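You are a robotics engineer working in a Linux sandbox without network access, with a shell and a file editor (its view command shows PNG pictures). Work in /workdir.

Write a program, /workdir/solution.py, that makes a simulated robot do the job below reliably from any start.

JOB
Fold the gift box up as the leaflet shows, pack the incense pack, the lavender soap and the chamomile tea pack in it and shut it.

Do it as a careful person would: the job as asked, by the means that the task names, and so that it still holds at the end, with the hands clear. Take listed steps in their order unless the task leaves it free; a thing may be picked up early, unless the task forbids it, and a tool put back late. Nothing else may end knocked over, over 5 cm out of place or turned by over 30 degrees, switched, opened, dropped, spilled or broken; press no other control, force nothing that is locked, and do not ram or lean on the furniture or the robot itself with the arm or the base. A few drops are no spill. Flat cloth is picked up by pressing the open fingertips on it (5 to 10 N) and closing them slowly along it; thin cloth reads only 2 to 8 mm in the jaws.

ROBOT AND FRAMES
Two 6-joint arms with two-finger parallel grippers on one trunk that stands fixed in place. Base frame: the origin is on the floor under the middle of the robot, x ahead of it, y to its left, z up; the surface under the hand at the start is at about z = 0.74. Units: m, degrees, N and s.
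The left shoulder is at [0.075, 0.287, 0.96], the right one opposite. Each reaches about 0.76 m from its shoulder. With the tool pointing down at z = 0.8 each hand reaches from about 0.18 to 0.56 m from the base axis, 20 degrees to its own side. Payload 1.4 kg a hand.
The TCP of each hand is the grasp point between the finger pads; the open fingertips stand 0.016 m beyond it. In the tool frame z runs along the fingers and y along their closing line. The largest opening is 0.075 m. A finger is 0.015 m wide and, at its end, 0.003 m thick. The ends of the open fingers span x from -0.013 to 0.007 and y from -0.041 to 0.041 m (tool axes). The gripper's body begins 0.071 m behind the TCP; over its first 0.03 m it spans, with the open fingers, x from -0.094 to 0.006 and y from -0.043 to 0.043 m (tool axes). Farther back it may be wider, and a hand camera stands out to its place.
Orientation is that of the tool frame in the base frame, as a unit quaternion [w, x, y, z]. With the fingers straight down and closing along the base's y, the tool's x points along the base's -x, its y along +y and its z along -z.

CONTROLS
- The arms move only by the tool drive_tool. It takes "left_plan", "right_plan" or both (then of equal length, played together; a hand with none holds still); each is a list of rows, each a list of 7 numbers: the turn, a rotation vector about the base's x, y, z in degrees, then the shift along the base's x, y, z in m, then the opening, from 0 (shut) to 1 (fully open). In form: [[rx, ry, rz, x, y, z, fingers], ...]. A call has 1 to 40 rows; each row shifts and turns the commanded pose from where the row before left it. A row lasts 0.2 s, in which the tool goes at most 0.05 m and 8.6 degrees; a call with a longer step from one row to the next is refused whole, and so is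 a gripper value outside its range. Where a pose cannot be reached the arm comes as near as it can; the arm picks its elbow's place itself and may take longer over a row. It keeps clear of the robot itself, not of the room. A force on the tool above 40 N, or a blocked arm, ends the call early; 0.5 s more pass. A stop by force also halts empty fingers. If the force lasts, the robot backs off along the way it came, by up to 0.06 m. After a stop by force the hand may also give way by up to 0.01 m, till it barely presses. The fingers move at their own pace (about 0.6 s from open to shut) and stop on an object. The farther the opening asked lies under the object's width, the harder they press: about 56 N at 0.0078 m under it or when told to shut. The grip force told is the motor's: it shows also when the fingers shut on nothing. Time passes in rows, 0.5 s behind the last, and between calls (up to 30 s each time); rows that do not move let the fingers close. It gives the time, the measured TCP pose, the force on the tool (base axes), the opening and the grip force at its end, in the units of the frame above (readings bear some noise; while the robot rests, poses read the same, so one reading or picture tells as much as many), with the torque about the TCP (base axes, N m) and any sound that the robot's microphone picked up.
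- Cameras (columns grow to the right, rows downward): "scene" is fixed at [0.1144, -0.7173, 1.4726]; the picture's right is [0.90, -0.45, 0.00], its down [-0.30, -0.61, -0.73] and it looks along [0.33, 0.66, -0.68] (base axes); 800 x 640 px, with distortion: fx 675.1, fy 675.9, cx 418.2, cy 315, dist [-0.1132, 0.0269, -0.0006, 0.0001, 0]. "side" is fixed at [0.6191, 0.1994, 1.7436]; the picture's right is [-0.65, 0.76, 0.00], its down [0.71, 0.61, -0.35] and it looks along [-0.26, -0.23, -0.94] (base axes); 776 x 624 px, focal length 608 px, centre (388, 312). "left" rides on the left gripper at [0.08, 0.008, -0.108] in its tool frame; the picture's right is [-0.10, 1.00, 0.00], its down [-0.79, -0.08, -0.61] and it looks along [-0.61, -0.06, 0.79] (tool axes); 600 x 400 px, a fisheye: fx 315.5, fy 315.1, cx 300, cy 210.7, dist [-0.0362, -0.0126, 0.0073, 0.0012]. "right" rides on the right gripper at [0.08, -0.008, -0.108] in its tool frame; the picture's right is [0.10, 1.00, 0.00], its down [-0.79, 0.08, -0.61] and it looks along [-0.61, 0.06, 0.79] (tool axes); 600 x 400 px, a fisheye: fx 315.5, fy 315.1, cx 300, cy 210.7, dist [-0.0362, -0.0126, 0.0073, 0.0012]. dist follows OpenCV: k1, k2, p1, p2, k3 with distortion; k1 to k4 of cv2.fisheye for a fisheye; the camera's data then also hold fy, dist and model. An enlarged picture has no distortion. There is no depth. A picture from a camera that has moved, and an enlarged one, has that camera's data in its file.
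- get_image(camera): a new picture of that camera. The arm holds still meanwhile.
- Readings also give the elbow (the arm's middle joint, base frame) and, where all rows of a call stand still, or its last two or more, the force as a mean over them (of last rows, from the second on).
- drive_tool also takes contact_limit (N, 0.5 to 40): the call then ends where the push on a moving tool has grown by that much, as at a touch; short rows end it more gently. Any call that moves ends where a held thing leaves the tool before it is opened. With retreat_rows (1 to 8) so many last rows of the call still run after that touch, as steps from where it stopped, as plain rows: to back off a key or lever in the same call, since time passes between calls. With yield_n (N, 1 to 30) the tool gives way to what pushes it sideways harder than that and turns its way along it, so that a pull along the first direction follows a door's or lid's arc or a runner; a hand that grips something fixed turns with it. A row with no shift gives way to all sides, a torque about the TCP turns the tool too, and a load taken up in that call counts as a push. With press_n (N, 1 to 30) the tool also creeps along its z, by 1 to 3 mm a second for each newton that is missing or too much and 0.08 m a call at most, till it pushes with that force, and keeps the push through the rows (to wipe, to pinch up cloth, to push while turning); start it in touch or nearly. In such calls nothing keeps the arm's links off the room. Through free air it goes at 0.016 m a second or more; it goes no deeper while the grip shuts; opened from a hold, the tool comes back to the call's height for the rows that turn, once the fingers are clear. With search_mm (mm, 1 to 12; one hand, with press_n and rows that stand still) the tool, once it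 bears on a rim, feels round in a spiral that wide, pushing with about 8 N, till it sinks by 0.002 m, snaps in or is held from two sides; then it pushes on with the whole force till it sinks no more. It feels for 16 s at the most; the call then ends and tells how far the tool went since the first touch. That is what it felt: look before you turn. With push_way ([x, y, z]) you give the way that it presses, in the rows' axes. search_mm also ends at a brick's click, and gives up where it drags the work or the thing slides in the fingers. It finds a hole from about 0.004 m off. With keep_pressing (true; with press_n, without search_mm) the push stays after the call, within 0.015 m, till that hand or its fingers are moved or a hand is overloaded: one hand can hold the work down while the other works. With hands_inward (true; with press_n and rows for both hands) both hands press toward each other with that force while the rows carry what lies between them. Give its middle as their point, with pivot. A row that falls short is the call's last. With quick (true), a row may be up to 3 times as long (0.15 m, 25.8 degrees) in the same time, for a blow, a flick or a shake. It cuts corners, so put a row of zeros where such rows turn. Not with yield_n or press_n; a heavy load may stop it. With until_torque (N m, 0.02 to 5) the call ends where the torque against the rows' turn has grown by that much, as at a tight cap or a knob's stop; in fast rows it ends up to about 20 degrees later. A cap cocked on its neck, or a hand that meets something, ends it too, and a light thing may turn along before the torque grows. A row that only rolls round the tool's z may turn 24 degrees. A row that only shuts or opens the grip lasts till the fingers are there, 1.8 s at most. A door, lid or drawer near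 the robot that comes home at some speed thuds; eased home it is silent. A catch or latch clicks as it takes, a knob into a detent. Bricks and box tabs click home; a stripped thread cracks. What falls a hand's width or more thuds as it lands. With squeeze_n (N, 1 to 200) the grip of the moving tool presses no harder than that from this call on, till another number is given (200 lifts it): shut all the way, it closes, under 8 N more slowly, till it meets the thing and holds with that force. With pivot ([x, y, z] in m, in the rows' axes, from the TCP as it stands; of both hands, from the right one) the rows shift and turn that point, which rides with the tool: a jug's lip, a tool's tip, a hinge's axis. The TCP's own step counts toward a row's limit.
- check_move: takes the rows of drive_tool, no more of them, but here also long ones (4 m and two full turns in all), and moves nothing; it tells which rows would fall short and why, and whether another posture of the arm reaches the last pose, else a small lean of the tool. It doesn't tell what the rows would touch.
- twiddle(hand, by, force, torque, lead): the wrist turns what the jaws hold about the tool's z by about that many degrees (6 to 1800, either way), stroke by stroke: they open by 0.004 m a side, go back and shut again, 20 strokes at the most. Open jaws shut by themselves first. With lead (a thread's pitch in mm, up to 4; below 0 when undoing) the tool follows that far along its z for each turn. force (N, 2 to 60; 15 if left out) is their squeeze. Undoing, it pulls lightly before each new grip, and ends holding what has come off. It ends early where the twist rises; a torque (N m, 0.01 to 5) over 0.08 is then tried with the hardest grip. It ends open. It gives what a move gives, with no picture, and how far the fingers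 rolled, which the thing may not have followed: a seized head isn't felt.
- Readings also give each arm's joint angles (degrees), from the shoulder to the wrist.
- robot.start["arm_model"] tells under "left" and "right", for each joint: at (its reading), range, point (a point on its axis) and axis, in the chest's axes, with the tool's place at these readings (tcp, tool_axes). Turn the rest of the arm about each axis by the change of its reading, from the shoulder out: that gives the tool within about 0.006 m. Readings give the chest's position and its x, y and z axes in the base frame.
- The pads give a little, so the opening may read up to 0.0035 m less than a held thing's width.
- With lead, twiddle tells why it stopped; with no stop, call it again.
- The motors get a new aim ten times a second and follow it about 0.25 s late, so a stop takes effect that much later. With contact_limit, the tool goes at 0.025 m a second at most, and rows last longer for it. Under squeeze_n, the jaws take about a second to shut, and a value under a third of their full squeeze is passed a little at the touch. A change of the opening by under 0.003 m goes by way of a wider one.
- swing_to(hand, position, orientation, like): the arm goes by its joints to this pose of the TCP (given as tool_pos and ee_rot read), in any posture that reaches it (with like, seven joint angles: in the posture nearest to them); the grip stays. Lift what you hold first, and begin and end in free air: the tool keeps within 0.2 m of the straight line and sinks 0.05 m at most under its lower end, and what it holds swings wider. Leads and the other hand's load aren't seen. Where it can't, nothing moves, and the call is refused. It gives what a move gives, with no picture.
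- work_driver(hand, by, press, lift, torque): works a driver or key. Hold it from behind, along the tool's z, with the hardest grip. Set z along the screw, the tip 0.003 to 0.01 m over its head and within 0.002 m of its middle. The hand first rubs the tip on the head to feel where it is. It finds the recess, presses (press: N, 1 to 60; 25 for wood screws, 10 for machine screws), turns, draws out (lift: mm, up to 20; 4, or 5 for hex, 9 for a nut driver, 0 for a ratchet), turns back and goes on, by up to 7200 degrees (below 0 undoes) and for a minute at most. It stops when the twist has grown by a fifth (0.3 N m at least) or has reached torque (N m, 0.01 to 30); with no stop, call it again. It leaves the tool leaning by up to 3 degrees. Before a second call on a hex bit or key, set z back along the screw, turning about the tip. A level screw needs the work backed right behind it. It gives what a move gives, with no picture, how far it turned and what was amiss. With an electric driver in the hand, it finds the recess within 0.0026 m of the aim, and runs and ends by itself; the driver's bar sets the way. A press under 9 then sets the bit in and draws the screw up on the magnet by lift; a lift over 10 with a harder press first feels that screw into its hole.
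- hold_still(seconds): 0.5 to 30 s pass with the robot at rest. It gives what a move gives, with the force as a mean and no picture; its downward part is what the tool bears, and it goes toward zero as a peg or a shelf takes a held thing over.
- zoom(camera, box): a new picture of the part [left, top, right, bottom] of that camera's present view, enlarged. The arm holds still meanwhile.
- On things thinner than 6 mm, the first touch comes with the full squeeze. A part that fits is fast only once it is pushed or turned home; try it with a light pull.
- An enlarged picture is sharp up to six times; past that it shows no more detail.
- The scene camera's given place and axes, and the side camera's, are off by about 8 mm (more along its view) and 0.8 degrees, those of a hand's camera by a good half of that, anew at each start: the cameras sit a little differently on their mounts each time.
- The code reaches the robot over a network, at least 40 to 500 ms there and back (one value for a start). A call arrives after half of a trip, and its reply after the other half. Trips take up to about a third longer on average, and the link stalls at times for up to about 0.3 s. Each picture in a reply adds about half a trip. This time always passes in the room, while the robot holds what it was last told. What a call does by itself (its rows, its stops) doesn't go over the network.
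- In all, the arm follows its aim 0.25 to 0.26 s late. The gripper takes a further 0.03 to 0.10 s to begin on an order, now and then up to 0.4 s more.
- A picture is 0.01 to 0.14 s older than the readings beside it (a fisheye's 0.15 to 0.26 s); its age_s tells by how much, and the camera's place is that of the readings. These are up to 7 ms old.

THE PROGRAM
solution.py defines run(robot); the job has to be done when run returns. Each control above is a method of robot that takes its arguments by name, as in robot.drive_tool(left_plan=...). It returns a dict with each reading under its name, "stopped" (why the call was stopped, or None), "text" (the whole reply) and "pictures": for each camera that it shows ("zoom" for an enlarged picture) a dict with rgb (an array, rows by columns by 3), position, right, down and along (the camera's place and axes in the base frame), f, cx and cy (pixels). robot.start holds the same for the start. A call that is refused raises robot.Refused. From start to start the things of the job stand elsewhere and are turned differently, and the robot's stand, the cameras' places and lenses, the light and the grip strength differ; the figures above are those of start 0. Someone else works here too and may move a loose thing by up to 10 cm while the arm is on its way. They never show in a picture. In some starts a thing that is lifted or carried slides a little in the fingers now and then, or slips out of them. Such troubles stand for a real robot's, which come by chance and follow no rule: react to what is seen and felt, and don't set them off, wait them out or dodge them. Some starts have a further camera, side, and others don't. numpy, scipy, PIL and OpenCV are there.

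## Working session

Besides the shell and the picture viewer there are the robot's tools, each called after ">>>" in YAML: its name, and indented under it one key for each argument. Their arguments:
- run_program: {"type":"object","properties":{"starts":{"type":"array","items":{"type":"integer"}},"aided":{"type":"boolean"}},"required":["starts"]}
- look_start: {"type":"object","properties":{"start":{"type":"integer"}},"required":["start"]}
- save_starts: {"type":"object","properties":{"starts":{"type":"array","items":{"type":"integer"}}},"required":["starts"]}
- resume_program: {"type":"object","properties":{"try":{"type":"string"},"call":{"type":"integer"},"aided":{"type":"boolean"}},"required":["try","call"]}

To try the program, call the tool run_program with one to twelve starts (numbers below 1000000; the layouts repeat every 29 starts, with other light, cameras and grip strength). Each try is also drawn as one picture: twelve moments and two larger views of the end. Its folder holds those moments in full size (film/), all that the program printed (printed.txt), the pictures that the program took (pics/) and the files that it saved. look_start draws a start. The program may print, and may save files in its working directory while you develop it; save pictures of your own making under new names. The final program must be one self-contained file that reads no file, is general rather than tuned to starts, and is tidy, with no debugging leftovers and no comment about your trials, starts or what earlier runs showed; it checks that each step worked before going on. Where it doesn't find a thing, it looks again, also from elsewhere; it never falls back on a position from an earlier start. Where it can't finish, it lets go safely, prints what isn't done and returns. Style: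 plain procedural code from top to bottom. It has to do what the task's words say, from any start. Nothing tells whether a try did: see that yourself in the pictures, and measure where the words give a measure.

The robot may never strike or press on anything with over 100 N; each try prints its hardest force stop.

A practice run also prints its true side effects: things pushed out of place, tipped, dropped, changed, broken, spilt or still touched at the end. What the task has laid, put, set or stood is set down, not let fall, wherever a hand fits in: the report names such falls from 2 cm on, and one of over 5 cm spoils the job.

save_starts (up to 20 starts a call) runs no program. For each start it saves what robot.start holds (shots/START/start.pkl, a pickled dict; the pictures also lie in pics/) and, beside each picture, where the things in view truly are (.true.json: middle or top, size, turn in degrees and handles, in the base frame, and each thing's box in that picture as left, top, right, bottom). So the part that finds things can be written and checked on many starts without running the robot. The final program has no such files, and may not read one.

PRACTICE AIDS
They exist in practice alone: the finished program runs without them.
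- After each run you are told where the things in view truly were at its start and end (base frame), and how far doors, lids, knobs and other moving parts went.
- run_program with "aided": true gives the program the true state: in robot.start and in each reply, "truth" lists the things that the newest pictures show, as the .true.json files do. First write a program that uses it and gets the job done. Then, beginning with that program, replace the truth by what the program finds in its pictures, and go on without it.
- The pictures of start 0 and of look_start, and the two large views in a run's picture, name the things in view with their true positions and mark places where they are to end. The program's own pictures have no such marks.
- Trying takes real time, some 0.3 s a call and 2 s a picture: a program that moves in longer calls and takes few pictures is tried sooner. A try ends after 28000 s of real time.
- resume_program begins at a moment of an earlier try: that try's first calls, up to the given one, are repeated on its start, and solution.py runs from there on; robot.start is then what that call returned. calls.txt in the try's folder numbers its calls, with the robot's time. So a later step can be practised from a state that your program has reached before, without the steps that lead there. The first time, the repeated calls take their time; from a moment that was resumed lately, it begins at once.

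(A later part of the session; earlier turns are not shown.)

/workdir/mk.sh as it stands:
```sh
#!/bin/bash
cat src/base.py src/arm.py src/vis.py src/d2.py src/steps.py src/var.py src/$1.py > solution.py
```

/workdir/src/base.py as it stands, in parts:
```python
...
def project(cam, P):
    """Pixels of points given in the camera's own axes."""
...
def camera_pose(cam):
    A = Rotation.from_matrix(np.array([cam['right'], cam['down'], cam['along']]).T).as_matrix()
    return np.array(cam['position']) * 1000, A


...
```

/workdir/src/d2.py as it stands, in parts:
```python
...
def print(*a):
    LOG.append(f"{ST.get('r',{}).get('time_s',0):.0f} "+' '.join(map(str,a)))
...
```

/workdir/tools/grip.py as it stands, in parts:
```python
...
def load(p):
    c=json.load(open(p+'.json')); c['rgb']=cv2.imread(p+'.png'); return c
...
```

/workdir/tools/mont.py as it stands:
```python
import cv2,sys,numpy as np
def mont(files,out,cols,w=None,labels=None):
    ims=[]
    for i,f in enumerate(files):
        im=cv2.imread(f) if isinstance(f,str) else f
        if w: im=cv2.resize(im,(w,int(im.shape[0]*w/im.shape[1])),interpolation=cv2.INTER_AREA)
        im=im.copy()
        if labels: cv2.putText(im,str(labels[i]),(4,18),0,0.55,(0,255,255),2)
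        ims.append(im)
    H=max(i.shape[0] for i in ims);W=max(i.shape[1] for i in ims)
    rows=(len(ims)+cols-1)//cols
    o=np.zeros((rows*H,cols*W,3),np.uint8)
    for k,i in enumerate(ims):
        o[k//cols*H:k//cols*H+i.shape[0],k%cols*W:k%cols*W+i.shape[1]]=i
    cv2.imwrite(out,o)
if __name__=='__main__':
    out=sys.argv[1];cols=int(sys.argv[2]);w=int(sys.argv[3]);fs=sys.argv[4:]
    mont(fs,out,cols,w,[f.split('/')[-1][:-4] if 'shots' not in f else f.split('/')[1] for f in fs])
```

```bash
cd /workdir; echo 92; tools/T 056 92 'horn' 20; echo 121;  tail -12 runs/056_start121/log.txt | cut -c1-260; echo 63; tail -6 runs/056_start63/log.txt| cut -c1-260; echo 179; tail -4 runs/056_start179/log.txt| cut -c1-260
```

```text
92
615 horn r e[1 -1 -4] a1 F[-0 0 1] w22.3 tip[3 -75 34] | 365,-47 y-4 t0 
620 52 l e[0 -0 7] a2 F[-1 2 2] w0.1 tip[0 -5 129] | 365,-47 y-4 t0 lid45.9 wing+86.8
621 60 l e[1 -1 9] a3 F[1 -0 2] w0.1 tip[1 -14 118] | 365,-47 y-4 t0 lid53.1 wing-87.8 wing+87.8
625 25 l e[1 -2 8] a3 F[0 0 2] w0.1 tip[2 -21 106] r e[-1 -0 -5] a1 F[1 -0 -1] w18.3 tip[1 -76 35] | 365,-47 y-4 t0 inner96.8 lid60.0
627 20 l e[2 -3 10] a3 F[-0 0 2] w0.1 tip[2 -25 99] r e[-1 -4 -5] a1 F[-1 -1 -0] w14.0 tip[1 -80 36] | 363,-49 y-2 t0 top86.6 inner92.6 lid63.9 flap97.0
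630 15 l e[2 -2 10] a3 F[0 1 2] w0.1 tip[2 -27 90] r e[-2 -4 -5] a1 F[-1 -3 -1] w13.9 tip[-0 -81 37] | 363,-50 y-2 t0 back89.4 lid69.7 flap100.6
632 8 l e[2 1 13] a3 F[-1 2 3] w0.1 tip[2 -27 80] r e[-2 -5 -5] a1 F[-1 -2 1] w11.9 tip[-0 -82 37] | 363,-51 y-2 t0 back85.8 lid78.5 flap97.8
636 out r e[0 1 -5] a0 F[-1 1 1] w15.8 tip[-12 -124 121] | 363,-51 y-2 t0 flap85.6
641 press l e[11 -13 39] a8 F[-3 3 10] w0.1 tip[12 -49 78] | 368,-70 y-1 t0 back90.5 lid74.1 flap90.1
653 wait 368,-70 y-1 t0 
656 lift l e[7 -7 11] a5 F[2 0 1] w0.1 tip[8 -42 78] | 368,-70 y-1 t0 rear-89.3 back85.9 lid79.0 flap84.2
660 off l e[-4 -0 -2] a2 F[-0 -2 -3] w75.2 tip[-159 357 222] | 367,-70 y-1 t0 rear-87.8 lid46.2 wing-87.0
682 wait 367,-70 y-1 t0 
682 {'side-': 89.9, 'side+': 89.9, 'ear-': 89.6, 'ear+': 89.6, 'rear-': 87.8, 'front': 89.4, 'top': 86.6, 'inner': 92.5, 'lid': 46.2, 'wing-': 87.0, 'flap': 84.2}
121
468 free    r e[-0 -1 -4] a1 F[-0 -0 -2] T[ 3 -5 6] w29.7 g0 tip[ -1 -79 72] | box [380, -26, 741] y-4 t0 top81.7 inner97.3 back23.2
470  see r 59/67 rms0.39 d[-1. -1. -2.] t[-2.  2. -0.] back23.6(23)
481 grip    r e[ 1 -0 -3] a1 F[-2 1 -0] T[-0 -1 -1] w29.6 g17 tip[ 172 -256  4] | box [380, -26, 741] y-4 t0 lid14.4
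485 see failed 11
488 set     r e[ 1 0 -1] a1 F[-1 -0 1] T[ 1 -7 0] w29.6 g17 tip[-0 46 9] | box [380, -26, 741] y-4 t0 
491 [([0.37, 0.014, 0.753], -176.0)]
504 grip    l e[-3 4 0] a2 F[ 1 0 -1] T[ 0 1 -2] w45.8 g17 tip[236 269  3] | box [380, -26, 741] y-4 t0 
510  see l 52/55 rms0.44 d[-7. -5. -4.] t[-0. -1.  4.]
513 set     l e[-5 4 1] a2 F[-0 -0 0] T[ 5 -1 -1] w45.8 g17 tip[ 36 -19 11] | box [380, -26, 741] y-4 t0 
513 STOPPED None ["left (row 16: the arm can't take that pose from this posture; short by 0.008 m and 1.0 degrees)"]
517         l e[0 0 0] a0 F[-4 1 2] T[-2 -5 4] w54.7 g0 tip[161 -6 102] | box [380, -26, 741] y-4 t0 
517 ABORT
63
101 roll    r e[-3 -0 4] a2 F[-6 0 4] T[ 6 -30  9] w32.7 g57 tip[-111 -141  16] | box [370, -103, 742] y3 t0 side-50.6 ear--3.8
104  see l 60/79 rms0.37 d[-7. -4. -0.] t[-0.  1.  6.] side+84.2(88) side-51.4(51)
108 pinch   l e[10 -1 2] a5 F[-1 0 2] T[-18 -82 -29] w7.8 g57 tip[-106  42  25] | box [372, -106, 743] y2 t1 side-53.0 ear--5.2 front-0.8 wing-0.8
108 STOPPED stopped in row 1 (left hand): the force on the tool passed its limit at 40 N (the readings are from after the stop); the commanded pose is now the measured one []
109         r e[0 0 0] a0 F[-2 -1 0] T[-5 2 -5] w40.4 g0 tip[-113 -143  20] | box [369, -107, 742] y2 t0 side-69.3 ear--1.7
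109 ABORT
179
113 down    r e[ 0 -0 8] a1 F[-3 -1 16] T[-14 27  3] w43.0 g0 tip[-113 -141  1] | box [368, -104, 742] y4 t0 side-1.2
113 STOPPED stopped in row 1 (right hand): the force on the tool passed its limit at 40 N (the readings are from after the stop); the commanded pose is now the measured one []
114 pinch   r e[0 0 0] a0 F[-1 1 2] T[ 8 0 -2] w42.4 g6 tip[-119 -142  1] | box [365, -105, 741] y4 t0 
114 ABORT
```

```bash
cd /workdir; ls runs/056_start150/pics/*zoom.png runs/056_start92/pics/*zoom.png; python3 tools/mont.py v/a.jpg 5 380 $(ls runs/056_start150/pics/*zoom.png) $(ls runs/056_start92/pics/*zoom.png); cat runs/056_start150/printed.txt | head -30; grep -i -E "click|sound|thud" runs/05*/log.txt | head
```

```text
runs/056_start150/pics/274_zoom.png
runs/056_start150/pics/275_zoom.png
runs/056_start150/pics/281_zoom.png
runs/056_start150/pics/282_zoom.png
runs/056_start150/pics/286_zoom.png
runs/056_start150/pics/287_zoom.png
runs/056_start150/pics/291_zoom.png
runs/056_start150/pics/292_zoom.png
runs/056_start150/pics/295_zoom.png
runs/056_start150/pics/296_zoom.png
runs/056_start92/pics/266_zoom.png
runs/056_start92/pics/268_zoom.png
runs/056_start92/pics/273_zoom.png
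runs/056_start92/pics/274_zoom.png
runs/056_start92/pics/278_zoom.png
runs/056_start92/pics/279_zoom.png
runs/056_start92/pics/284_zoom.png
runs/056_start92/pics/285_zoom.png
runs/056_start92/pics/287_zoom.png
runs/056_start92/pics/288_zoom.png
682 {'side-': 89.4, 'ear-': 89.6, 'ear+': 89.6, 'rear-': 89.5, 'front': 89.4, 'top': 82.8, 'inner': 96.3, 'back': 89.1, 'lid': 92.7, 'wing-': 87.8, 'flap': 87.3}
runs/053_start63/log.txt:453   >> heard: click, click
runs/055_start121/log.txt:317   >> heard: click, click
runs/055_start92/log.txt:352   >> heard: click, click
runs/056_start121/log.txt:310   >> heard: click, click
runs/056_start150/log.txt:346   >> heard: click, click
runs/056_start92/log.txt:347   >> heard: click, click
```

View /workdir/v/a.jpg

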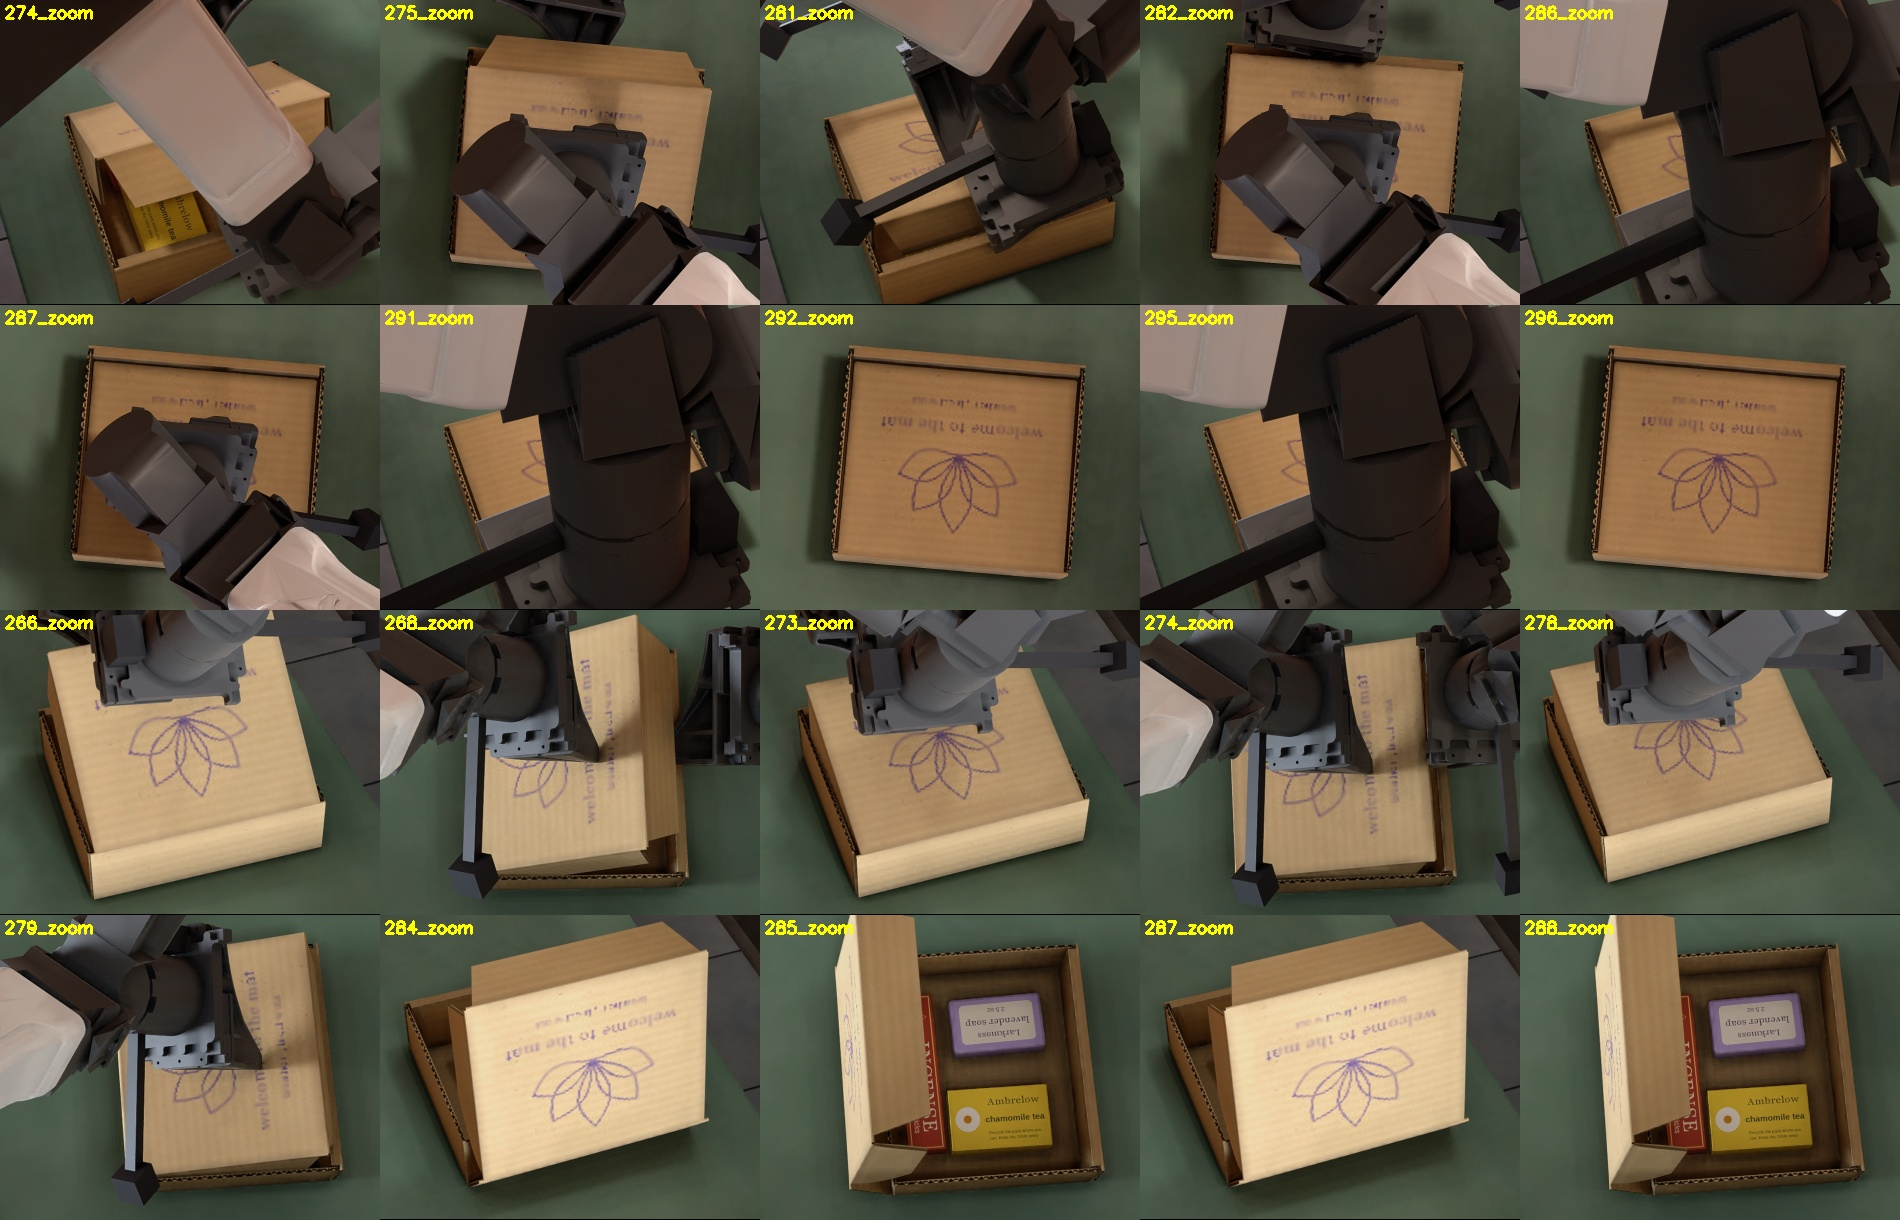

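```bash
cd /workdir; cat w/items.py; python3 w/items.py; python3 tools/mont.py v/a.jpg 5 400 $(for i in $(seq 0 19); do echo shots/$i/pics/000_scene.png; done); ls shots/0 shots/0/pics
```

```text
import json,numpy as np,pickle
for s in range(20):
    T={}
    import glob
    for f in glob.glob(f'shots/{s}/pics/*.true.json')+glob.glob(f'shots/{s+29}/pics/*.true.json'):
        for t in json.load(open(f))['things']: T.setdefault(t['name'],t)
    b=T['gift box']; o=f"{s:2d} box {b['centre'][0]*1000:.0f},{b['centre'][1]*1000:.0f},{b['yaw']:.0f} "
    for n in('incense pack','lavender soap','chamomile tea pack'):
        t=T.get(n)
        if not t: o+=' ?'; continue
        p=np.array(t['centre'][:2])*1000; d=p-[60,300*np.sign(p[1]+(1 if n[0]!='i' else -1)*100)]; az=np.degrees(np.arctan2(d[1],d[0]))
        o+=f" | {p[0]:.0f},{p[1]:.0f} y{t['yaw']:.0f} r{np.linalg.norm(d):.0f} rel{(t['yaw']-az+90)%180-90:.0f}"
    o+=' cams '+''.join(k[:2] for k in pickle.load(open(f'shots/{s}/start.pkl','rb'))['pictures'] if k=='side')
    print(o,[n for n in T if not n.startswith('gift') and n not in('incense pack','lavender soap','chamomile tea pack')][:3] if s<0 else '')
print({n:T[n] for n in('incense pack','lavender soap','chamomile tea pack')})
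 0 box 364,-56,33  | 469,-406 y24 r423 rel39 | 507,303 y108 r447 rel-72 | 577,122 y-52 r547 rel-33 cams si 
 1 box 319,-168,20  | 575,-393 y175 r523 rel5 | 322,242 y-42 r268 rel-30 | 468,146 y41 r436 rel62 cams si 
 2 box 264,-24,17  | 617,-342 y22 r559 rel26 | 484,299 y-2 r424 rel-2 | 359,354 y-130 r304 rel40 cams si 
 3 box 325,-16,-16  | 434,-300 y123 r374 rel-57 | 629,373 y83 r574 rel76 | 529,240 y-53 r473 rel-46 cams si 
 4 box 412,-119,-22  | 607,-142 y90 r569 rel74 | 522,397 y76 r472 rel64 | 395,322 y87 r336 rel83 cams si 
 5 box 361,-39,6  | 547,-284 y-116 r487 rel62 | 608,240 y-173 r551 rel13 | 499,307 y-33 r439 rel-34 cams si 
 6 box 309,-69,22  | 638,-322 y168 r578 rel-10 | 229,347 y-73 r175 rel-89 | 466,374 y-74 r413 rel-84 cams si 
 7 box 430,-194,16  | 512,-454 y154 r478 rel-7 | 605,142 y-29 r567 rel-13 | 438,267 y171 r379 rel-4 cams si 
 8 box 466,-63,0  | 674,-307 y-110 r614 rel71 | 602,245 y-53 r545 rel-47 | 407,349 y97 r350 rel89 cams si 
 9 box 417,-185,21  | 468,-439 y4 r431 rel23 | 438,322 y-64 r379 rel-67 | 597,279 y-81 r537 rel-79 cams si 
10 box 324,-172,-29  | 411,-492 y-139 r400 rel70 | 524,140 y-47 r491 rel-28 | 401,219 y104 r350 rel-63 cams si 
11 box 332,-84,17  | 399,-343 y145 r342 rel-28 | 586,15 y48 r598 rel76 | 542,390 y51 r490 rel40 cams si 
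12 box 454,-124,23  | 463,-372 y-160 r409 rel30 | 352,222 y-178 r302 rel17 | 461,258 y-82 r403 rel-76 cams si 
13 box 481,-50,163  | 616,-328 y11 r557 rel14 | 322,289 y126 r262 rel-52 | 553,314 y-132 r493 rel46 cams si 
14 box 376,-25,38  | 407,-290 y-155 r347 rel23 | 623,206 y-23 r571 rel-14 | 477,365 y-57 r422 rel-66 cams si 
15 box 399,-129,33  | 585,-463 y164 r550 rel1 | 626,24 y8 r630 rel34 | 473,271 y-13 r414 rel-9 cams si 
16 box 312,-115,15  | 343,-404 y60 r302 rel80 | 504,176 y2 r461 rel18 | 381,228 y117 r329 rel-50 cams si 
17 box 437,-92,13  | 551,-360 y59 r495 rel66 | 644,256 y103 r586 rel-73 | 477,294 y168 r417 rel-11 cams si 
18 box 306,-67,-17  | 473,-315 y50 r413 rel52 | 669,239 y-59 r612 rel-53 | 517,336 y136 r458 rel-49 cams si 
19 box 299,-202,-7  | 407,-483 y-87 r392 rel-59 | 550,-18 y-85 r584 rel-52 | 399,216 y176 r349 rel10 cams si 
{'incense pack': {'name': 'incense pack', 'centre': [0.407, -0.483, 0.75], 'size': [0.13, 0.03, 0.02], 'yaw': -87.0, 'tilt': 0, 'foot_top_z': [0.74, 0.76], 'box': [423, 61, 473, 136]}, 'lavender soap': {'name': 'lavender soap', 'centre': [0.55, -0.018, 0.75], 'size': [0.075, 0.046, 0.02], 'yaw': -85.0, 'tilt': 0, 'foot_top_z': [0.74, 0.76], 'box': [174, 293, 231, 358]}, 'chamomile tea pack': {'name': 'chamomile tea pack', 'centre': [0.399, 0.216, 0.75], 'size': [0.08, 0.05, 0.021], 'yaw': 176.0, 'tilt': 0, 'foot_top_z': [0.74, 0.761], 'box': [173, 509, 254, 581]}}
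shots/0:
pics
start.pkl

shots/0/pics:
000_left.json
000_left.png
000_left.true.json
000_right.json
000_right.png
000_right.true.json
000_scene.json
000_scene.png
000_scene.true.json
000_side.json
000_side.png
000_side.true.json
```

View /workdir/v/a.jpg

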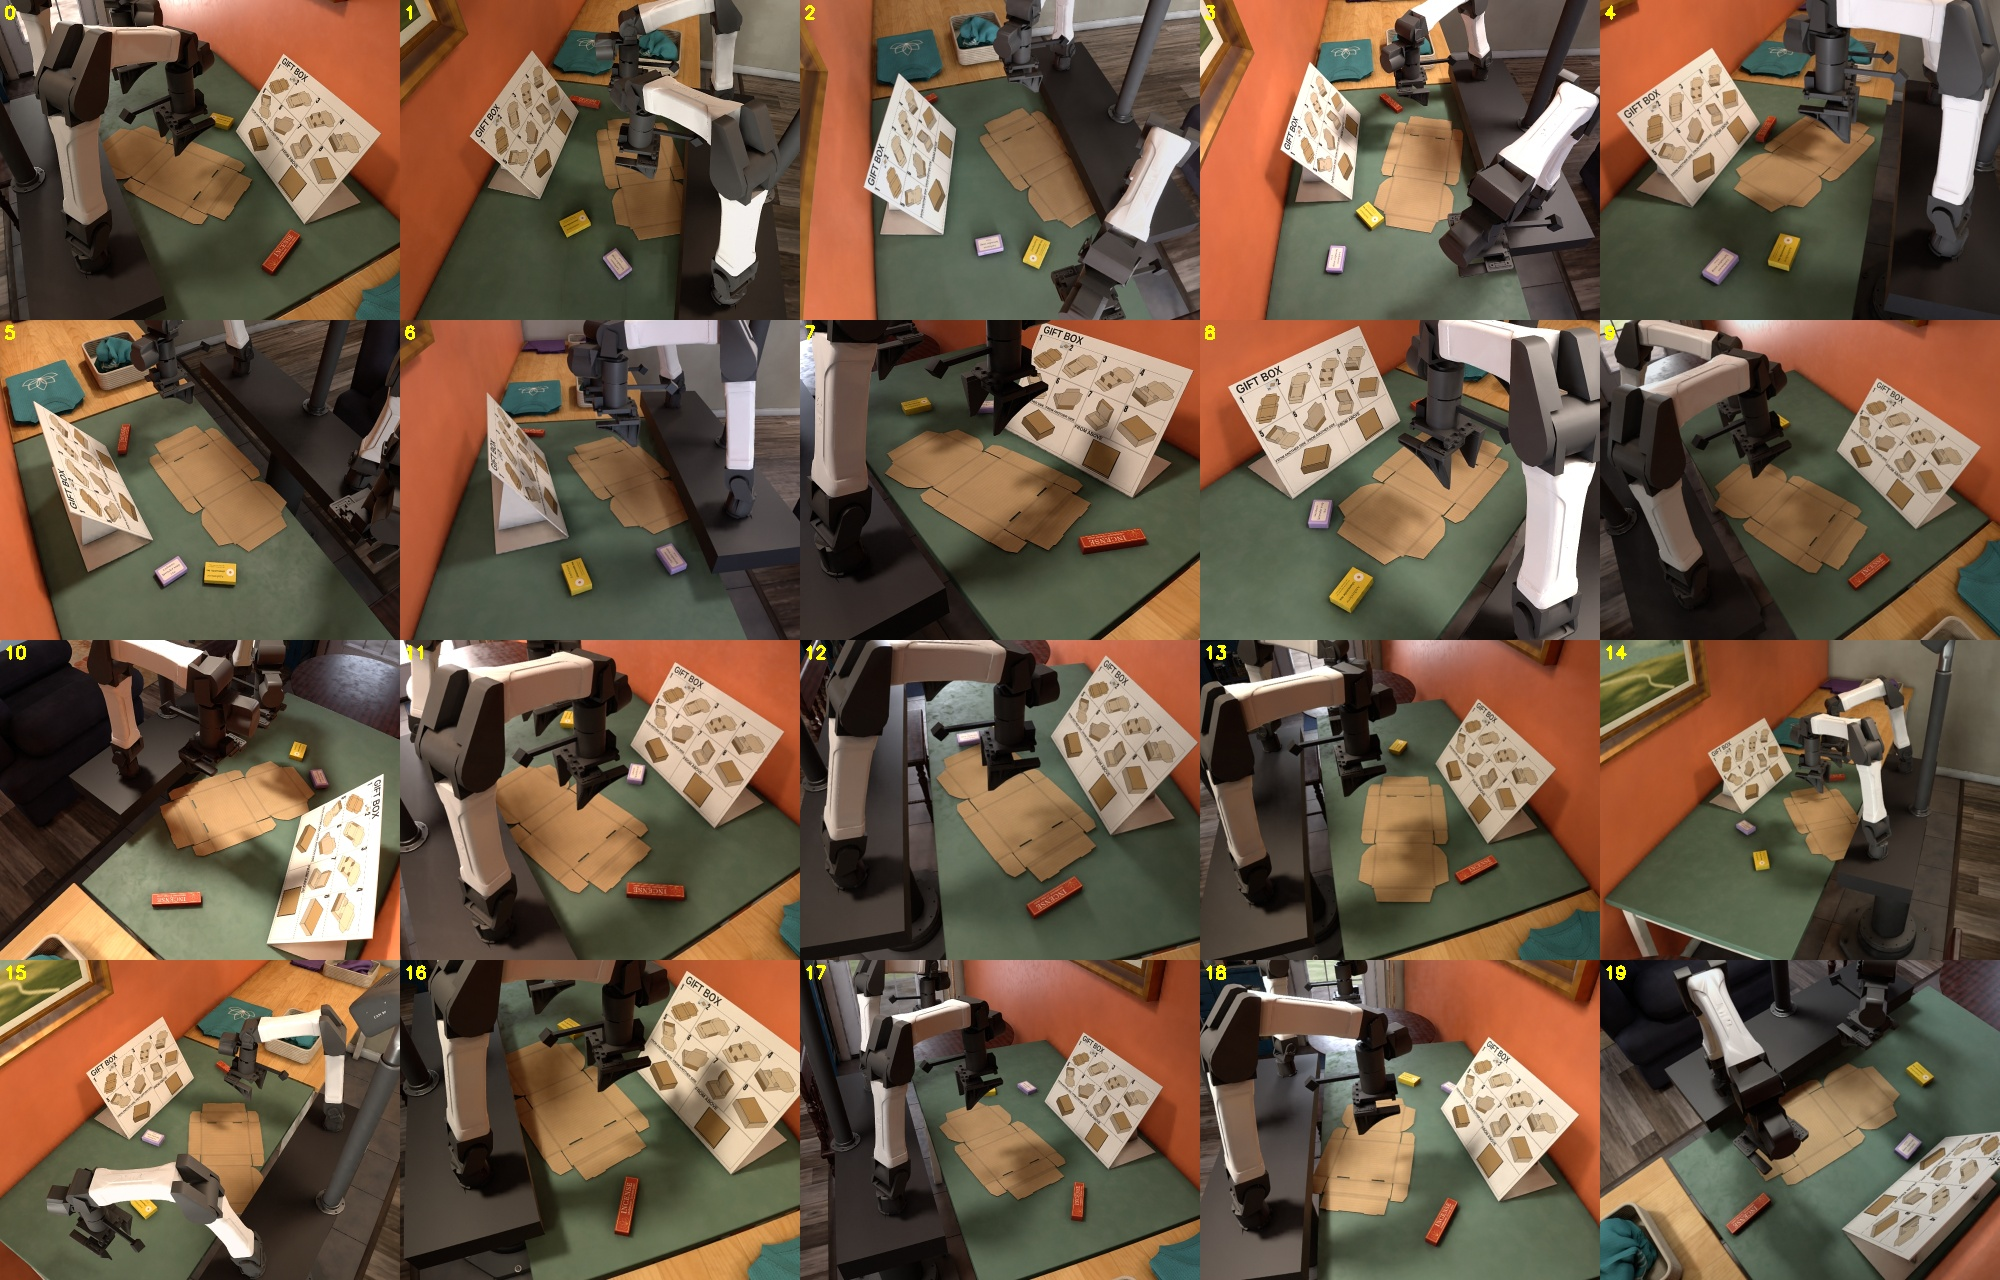

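```bash
cd /workdir; for s in 208 150 92 121; do echo == $s; grep -E "top[0-9]|inner[0-9]|heard|seat|shut|low " runs/056_start$s/log.txt | sed -E 's/ T\[[^]]*\]//g; s/  +/ /g; s/box \[[^]]*\] y[-0-9]* t[0-9]*//; s/\[ /[/g; s/ g[0-9]+//g; s/(side|ear|rear|wing|flap|lid|back)[-+]?[-0-9.]+ ?//g' | cut -c1-130 | tail -n +3 | head -16; done; grep dragged runs/056*/log.txt | cut -c10-70
```

```text
== 208
303 rel r e[-1 -3 -6] a1 F[1 1 -3] w40.1 tip[91 -45 64] |  front25.8 top1.3 
316 50 r e[1 -3 -7] a0 F[2 -2 -1] w0.0 tip[1 -142 48] |  front42.7 top3.5 inner2.9
319 80 r e[2 -8 -8] a1 F[-4 -0 -1] w9.9 tip[3 -122 63] |  front60.5 top5.4 inner4.5
322 132 r e[3 -18 -4] a2 F[1 -5 2] w49.7 tip[5 -89 65] |  front90.6 top21.6 inner12.1
323 165 r e[4 -16 -0] a3 F[-0 -5 4] w53.7 tip[6 -77 52] |  top56.0
325 200 r e[6 -5 4] a1 F[0 -1 3] w54.1 tip[8 -66 34] |  top88.6 inner10.0
326 227 r e[7 8 10] a3 F[-0 -0 4] w48.3 tip[9 -62 25] |  front89.8 top97.6 inner14.5
328 low r e[10 6 10] a3 F[-0 -0 7] w30.5 tip[10 -70 2] |  front88.5 top96.3 inner56.7
336 shut r e[7 2 1] a1 F[1 0 2] w8.5 tip[7 -76 4] |  front89.9 top71.3 inner108.9 
338 open r e[4 1 1] a1 F[-1 -0 1] w30.4 tip[4 -77 4] |  top69.9 inner107.9 
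345 seat r e[2 1 4] a1 F[-1 0 5] w0.1 tip[-0 -75 51] |  
354 wall r e[3 -0 -3] a1 F[-1 -0 0] w8.5 tip[3 -78 13] |  inner110.1
360 tilt r e[8 4 3] a4 F[-1 -1 2] w8.6 tip[8 -3 135] |  top71.2 inner108.9 
370 down r e[3 1 -3] a1 F[-0 0 2] w8.5 tip[3 -77 13] |  top69.9 inner110.2 
496 free r e[2 -0 -7] a1 F[2 0 -2] w29.6 tip[2 -78 69] |  inner108.5 
598 52 l e[-3 0 5] a2 F[-1 2 1] w0.1 tip[-3 -4 127] |  inner107.6 
== 150
310 rel r e[-1 2 -5] a0 F[9 2 -2] w40.1 tip[91 -40 65] |  front25.4 top1.3 
325 50 r e[-2 -2 -7] a1 F[2 -3 -1] w0.1 tip[-2 -141 48] |  front42.9 top3.8 inner3.1
327 80 r e[-0 -6 -7] a2 F[-4 -0 -1] w15.4 tip[-0 -120 65] |  front63.2 top5.8 inner4.9
330 132 r e[1 -15 -2] a3 F[1 -5 2] w49.9 tip[3 -86 67] |  front90.6 top22.0 inner12.3
332 165 r e[1 -12 1] a2 F[1 -4 3] w53.7 tip[4 -72 53] |  top53.7
333 200 r e[4 -0 6] a1 F[-2 -2 3] w53.9 tip[5 -62 36] |  top83.4 inner10.8
335 227 r e[4 8 9] a3 F[0 0 6] w48.5 tip[6 -63 24] |  top97.4 inner14.4
337 low r e[7 7 10] a2 F[3 0 6] w33.1 tip[7 -69 2] |  front88.4 top96.2 inner53.3
346 shut r e[4 2 0] a1 F[-1 -0 -0] w8.5 tip[4 -76 3] |  front89.7 top78.3 inner102.2 
346 >> heard: click, click
349 open r e[1 2 -1] a0 F[-1 0 1] w30.5 tip[1 -76 2] |  top80.8 inner98.2 
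356 seat r e[1 1 2] a1 F[-1 -0 3] w0.0 tip[0 -75 48] |  
365 wall r e[-0 0 -2] a1 F[-0 0 0] w9.0 tip[-0 -78 14] |  top81.9
513 free r e[-3 -0 -5] a1 F[-2 -2 -2] w30.0 tip[-3 -79 71] |  inner97.3 
614 up l e[-1 -0 -4] a1 F[-1 3 2] w0.0 tip[-1 52 170] |  top82.8 
616 horn r e[-1 1 -2] a0 F[-1 0 1] w22.3 tip[1 -73 36] |  inner96.3
== 92
304 rel r e[-0 0 -4] a1 F[-4 -2 -2] w40.1 tip[92 -41 66] |  front24.1 top1.3 inner1.3 
318 50 r e[1 -3 -6] a1 F[2 -2 -2] w0.0 tip[1 -142 49] |  front43.1 top4.1 inner3.4
320 80 r e[3 -8 -8] a2 F[1 -3 -2] w8.3 tip[3 -123 64] |  front59.4 top6.3 inner5.3
323 132 r e[4 -17 -4] a4 F[1 -5 -1] w49.6 tip[7 -89 65] |  front90.6 top27.3 inner12.0
325 165 r e[5 -15 1] a3 F[-0 -4 4] w54.3 tip[8 -76 53] |  top60.9 inner10.8
327 200 r e[7 -3 5] a1 F[0 -2 4] w54.3 tip[9 -65 35] |  top88.8
328 227 r e[8 7 9] a3 F[0 1 4] w47.5 tip[9 -64 24] |  top98.0 inner17.6
331 low r e[10 2 12] a1 F[-0 -1 9] w28.6 tip[10 -74 4] |  front88.6 top96.6 inner58.7
338 shut r e[6 1 3] a1 F[-0 1 3] w8.5 tip[6 -77 6] |  front89.9 top72.3 inner108.0 
341 open r e[5 -1 2] a1 F[-0 0 4] w30.0 tip[5 -79 5] |  top79.0 inner100.0 
347 >> heard: click, click
349 seat r e[1 2 5] a1 F[0 0 6] w0.1 tip[1 -74 50] |  top80.7 inner98.4
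359 wall r e[-1 1 -3] a1 F[1 -0 0] w8.7 tip[-1 -78 13] |  top81.8
365 tilt r e[9 4 2] a4 F[-1 -2 3] w8.7 tip[9 -3 133] |  top82.8 
376 down r e[-0 2 -3] a0 F[-1 -0 1] w8.7 tip[-0 -77 13] |  top82.0 
508 free r e[-1 -1 -4] a1 F[-0 -1 -2] w29.7 tip[-1 -80 72] |  inner97.5 
== 121
242 turned l e[-8 -1 2] a1 F[1 -3 1] w2.1 tip[63 40 33] |  front-4.7 top0.9 inner1.9 
255 rel l e[-6 2 -5] a1 F[1 -2 0] w23.9 tip[44 83 67] |  front-1.8 inner0.7 
269 tilt r e[-6 1 2] a3 F[-2 1 3] w1.9 tip[86 -77 45] |  front47.7 top3.9 inner2.2 
280 rel r e[-1 -2 -5] a1 F[1 -0 -2] w40.2 tip[91 -44 65] |  front24.2 top1.3 inner1.3 
292 50 r e[1 -3 -6] a1 F[1 -2 -2] w0.2 tip[1 -143 49] |  front43.5 top4.4 inner3.7
294 80 r e[3 -9 -7] a2 F[1 -4 -0] w9.7 tip[4 -123 65] |  front60.5 top6.3 inner5.3
296 132 r e[5 -18 -3] a4 F[2 -6 3] w49.6 tip[7 -90 67] |  front90.6 top24.9 inner12.1
298 165 r e[6 -15 3] a3 F[1 -4 3] w53.9 tip[8 -76 55] |  top56.4
299 200 r e[7 -2 5] a1 F[-4 1 4] w54.1 tip[9 -63 35] |  top88.6 inner9.4
300 227 r e[7 6 9] a3 F[1 0 5] w48.1 tip[9 -65 24] |  top98.2 inner16.0
303 low r e[9 4 11] a2 F[1 0 8] w28.5 tip[10 -72 3] |  front88.6 top96.5 inner58.9
310 shut r e[6 0 2] a1 F[0 -1 2] w9.0 tip[6 -78 5] |  front89.6 top80.2 inner100.4
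310 >> heard: click, click
313 open r e[5 -1 2] a1 F[1 -0 1] w29.8 tip[5 -79 5] |  top81.0 inner98.1
320 seat r e[2 -0 4] a1 F[0 -0 4] w0.0 tip[2 -75 50] |  
329 wall r e[-0 -1 -2] a1 F[0 2 0] w9.1 tip[-0 -80 14] |  top82.4
start121/log.txt:13 dragged box [349, -91, 742] y12 t0 
start121/log.txt:20 dragged box [345, -99, 741] y13 t0 
start150/log.txt:17 dragged box [349, -86, 741] y11 t0 
start150/log.txt:26 dragged box [346, -99, 741] y13 t0 
start179/log.txt:17 dragged box [350, -85, 742] y10 t0 
start179/log.txt:26 dragged box [347, -97, 742] y12 t0 
start179/log.txt:34 dragged box [344, -99, 741] y13 t0 
start208/log.txt:16 dragged box [349, -90, 741] y11 t0 
start208/log.txt:23 dragged box [346, -99, 741] y13 t0 
start63/log.txt:15 dragged box [348, -94, 742] y12 t0 
start63/log.txt:22 dragged box [345, -99, 741] y13 t0 
start92/log.txt:17 dragged box [347, -98, 742] y13 t0 
```

```bash
cd /workdir; cat > w/ortho.py <<'E'
exec(open('src/base.py').read())
import pickle,json,glob
xs=np.arange(900,50,-4.); ys=np.arange(750,-800,-4.)
P=np.stack([*np.meshgrid(xs,ys,indexing='ij'),np.full((len(xs),len(ys)),740.)],-1)
out=[]
for s in range(20):
    st=pickle.load(open(f'shots/{s}/start.pkl','rb')); cam=st['pictures'].get('side') or st['pictures']['scene']
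    e,A=camera_pose(cam); uv=project(cam,(P.reshape(-1,3)-e)@A).reshape(*P.shape[:2],2).astype(np.float32)
    im=cv2.remap(cam['rgb'],uv[...,0],uv[...,1],cv2.INTER_LINEAR)[...,::-1].copy()
    px=lambda x,y:(int((750-y)/4),int((900-x)/4))
    for y in(-470,0,400): cv2.line(im,px(60,y),px(900,y),(255,255,0),1)
    for x in(250,560): cv2.line(im,px(x,750),px(x,-800),(255,255,0),1)
    cv2.putText(im,str(s),(3,15),0,.6,(0,255,255),2); out.append(im)
cv2.imwrite('v/a.jpg',np.vstack([np.hstack(out[i:i+5]) for i in range(0,20,5)]))
E
python3 w/ortho.py
```

```text
(no output)
```

View /workdir/v/a.jpg

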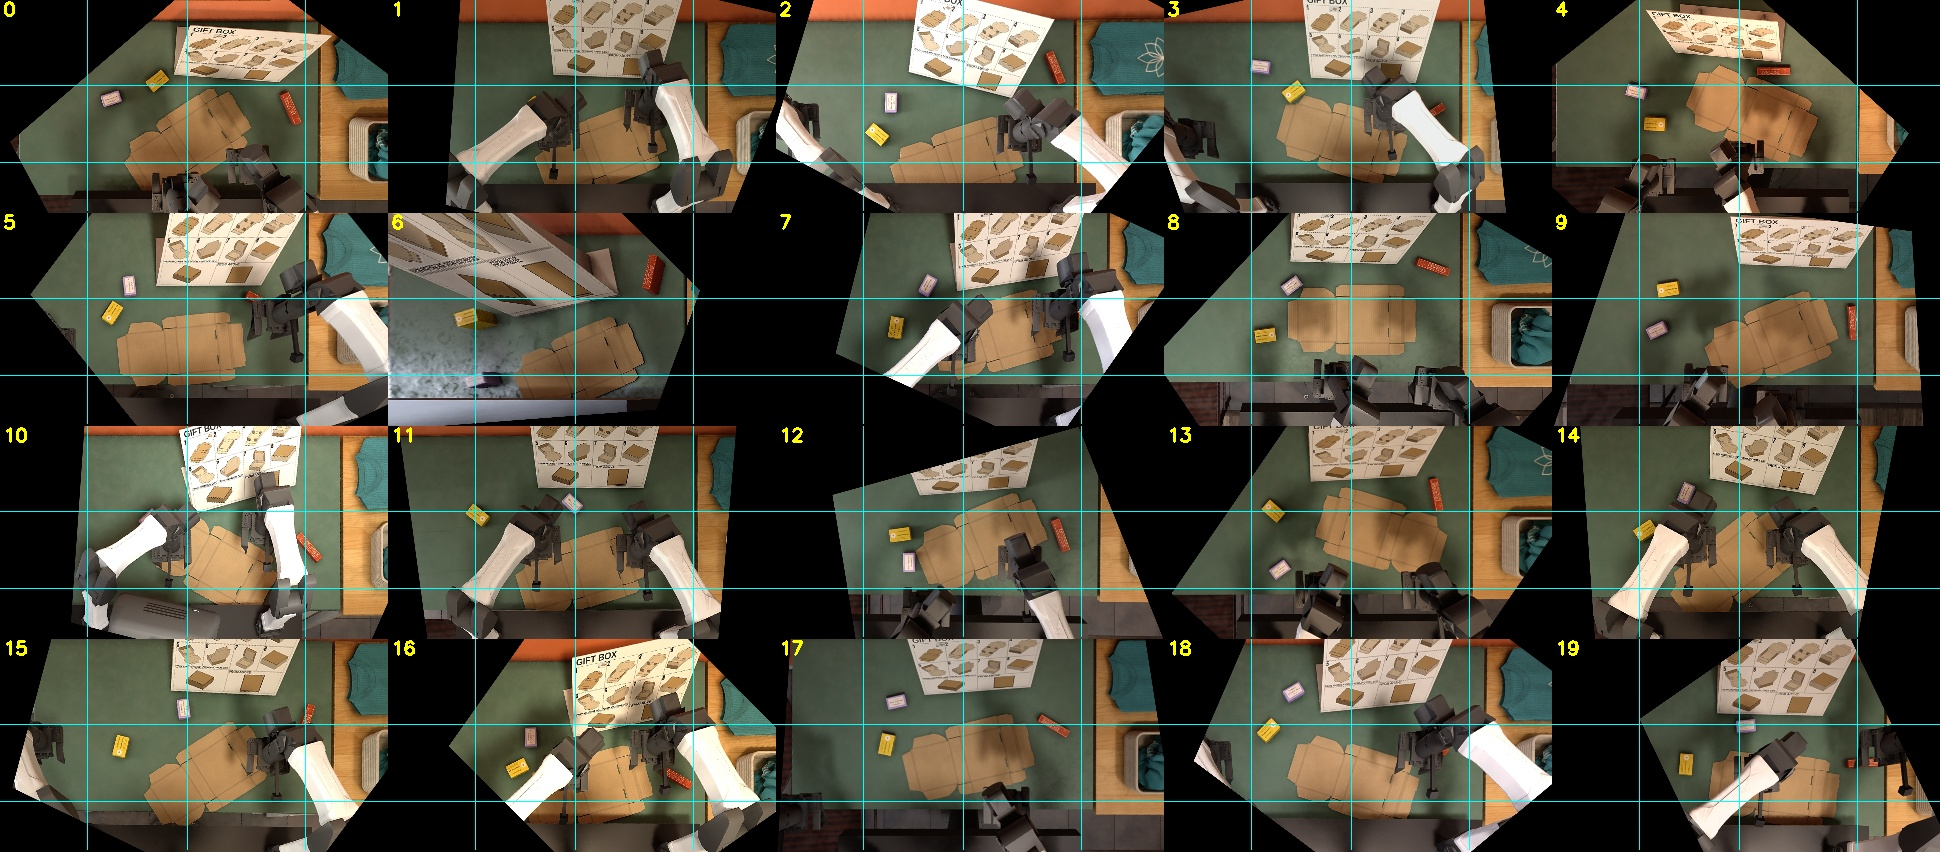

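```bash
cd /workdir; grep -h " lost" runs/05[56]*/log.txt | cut -c1-90 | head -5; cat > w/col.py <<'E'
exec(open('src/base.py').read())
import pickle,json,glob,os
np.set_printoptions(precision=2,suppress=True,linewidth=200)
D={}
for d in sorted(glob.glob('shots/*')):
    st=pickle.load(open(d+'/start.pkl','rb')); T={}
    for f in glob.glob(d+'/pics/*.true.json'):
        for t in json.load(open(f))['things']: T.setdefault(t['name'],t)
    for h in('left','right'):
        cam=st['pictures'][h]; rgb=cv2.GaussianBlur(cam['rgb'].astype(np.float32),(0,0),1); r,g,b=np.moveaxis(rgb,2,0)
        m=(g>1.08*r)&(g>1.05*b)&(g>25)
        if m.sum()<5000: print('few',d,h,m.sum()); continue
        cl=np.median(rgb[m],0); L=lambda c:np.array([np.log((c[0]+4)/(c[1]+4)),np.log((c[2]+4)/(c[1]+4)),c[1]])
        D.setdefault('cloth',[]).append(L(cl)); e,A=camera_pose(cam)
        seen={t['name']:t for t in json.load(open(d+f'/pics/000_{h}.true.json'))['things']}
        for n in('gift box','incense pack','lavender soap','chamomile tea pack'):
            if n not in seen: continue
            l,t,rr,bb=seen[n]['box']; p=rgb[t:bb,l:rr].reshape(-1,3)
            if len(p)<300: continue
            c=np.log((p[:,[0,2]]+4)/(p[:,1:2]+4))-L(cl)[:2]
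            k={'g':c[:,0]>.35,'i':c[:,0]>.8,'l':(c[:,1]>.3)&(p[:,1]>60),'c':c[:,1]<-.6}[n[0]]
            if k.sum()>100: x=L(np.median(p[k],0)); D.setdefault(n,[]).append(np.r_[x,x[:2]-L(cl)[:2],x[2]/cl[1]])
for n,v in D.items(): print(n,len(v),*np.percentile(v,[0,10,50,90,100],axis=0).T)
E
python3 w/col.py; python3 tools/mont.py v/a.jpg 6 320 $(for i in 1 3 6 10 11 12 15 16 19 35 39 45; do echo shots/$i/pics/000_left.png shots/$i/pics/000_right.png; done)
```

```text
44   lost 1 4 stopped in row 2 (right hand): the held thing left the tool; the comma
101   lost 2 4 stopped in row 3 (right hand): the held thing left the tool; the comma
547   lost 5 6 stopped in row 6 (right hand): the held thing left the tool; the comma
73   lost 1 4 stopped in row 2 (right hand): the held thing left the tool; the comma
135   lost 1 4 stopped in row 2 (right hand): the held thing left the tool; the commaTraceback (most recent call last):
  File "/workdir/w/col.py", line 18, in <module>
    l,t,rr,bb=seen[n]['box']; p=rgb[t:bb,l:rr].reshape(-1,3)
              ~~~~~~~^^^^^^^
KeyError: 'box'
```

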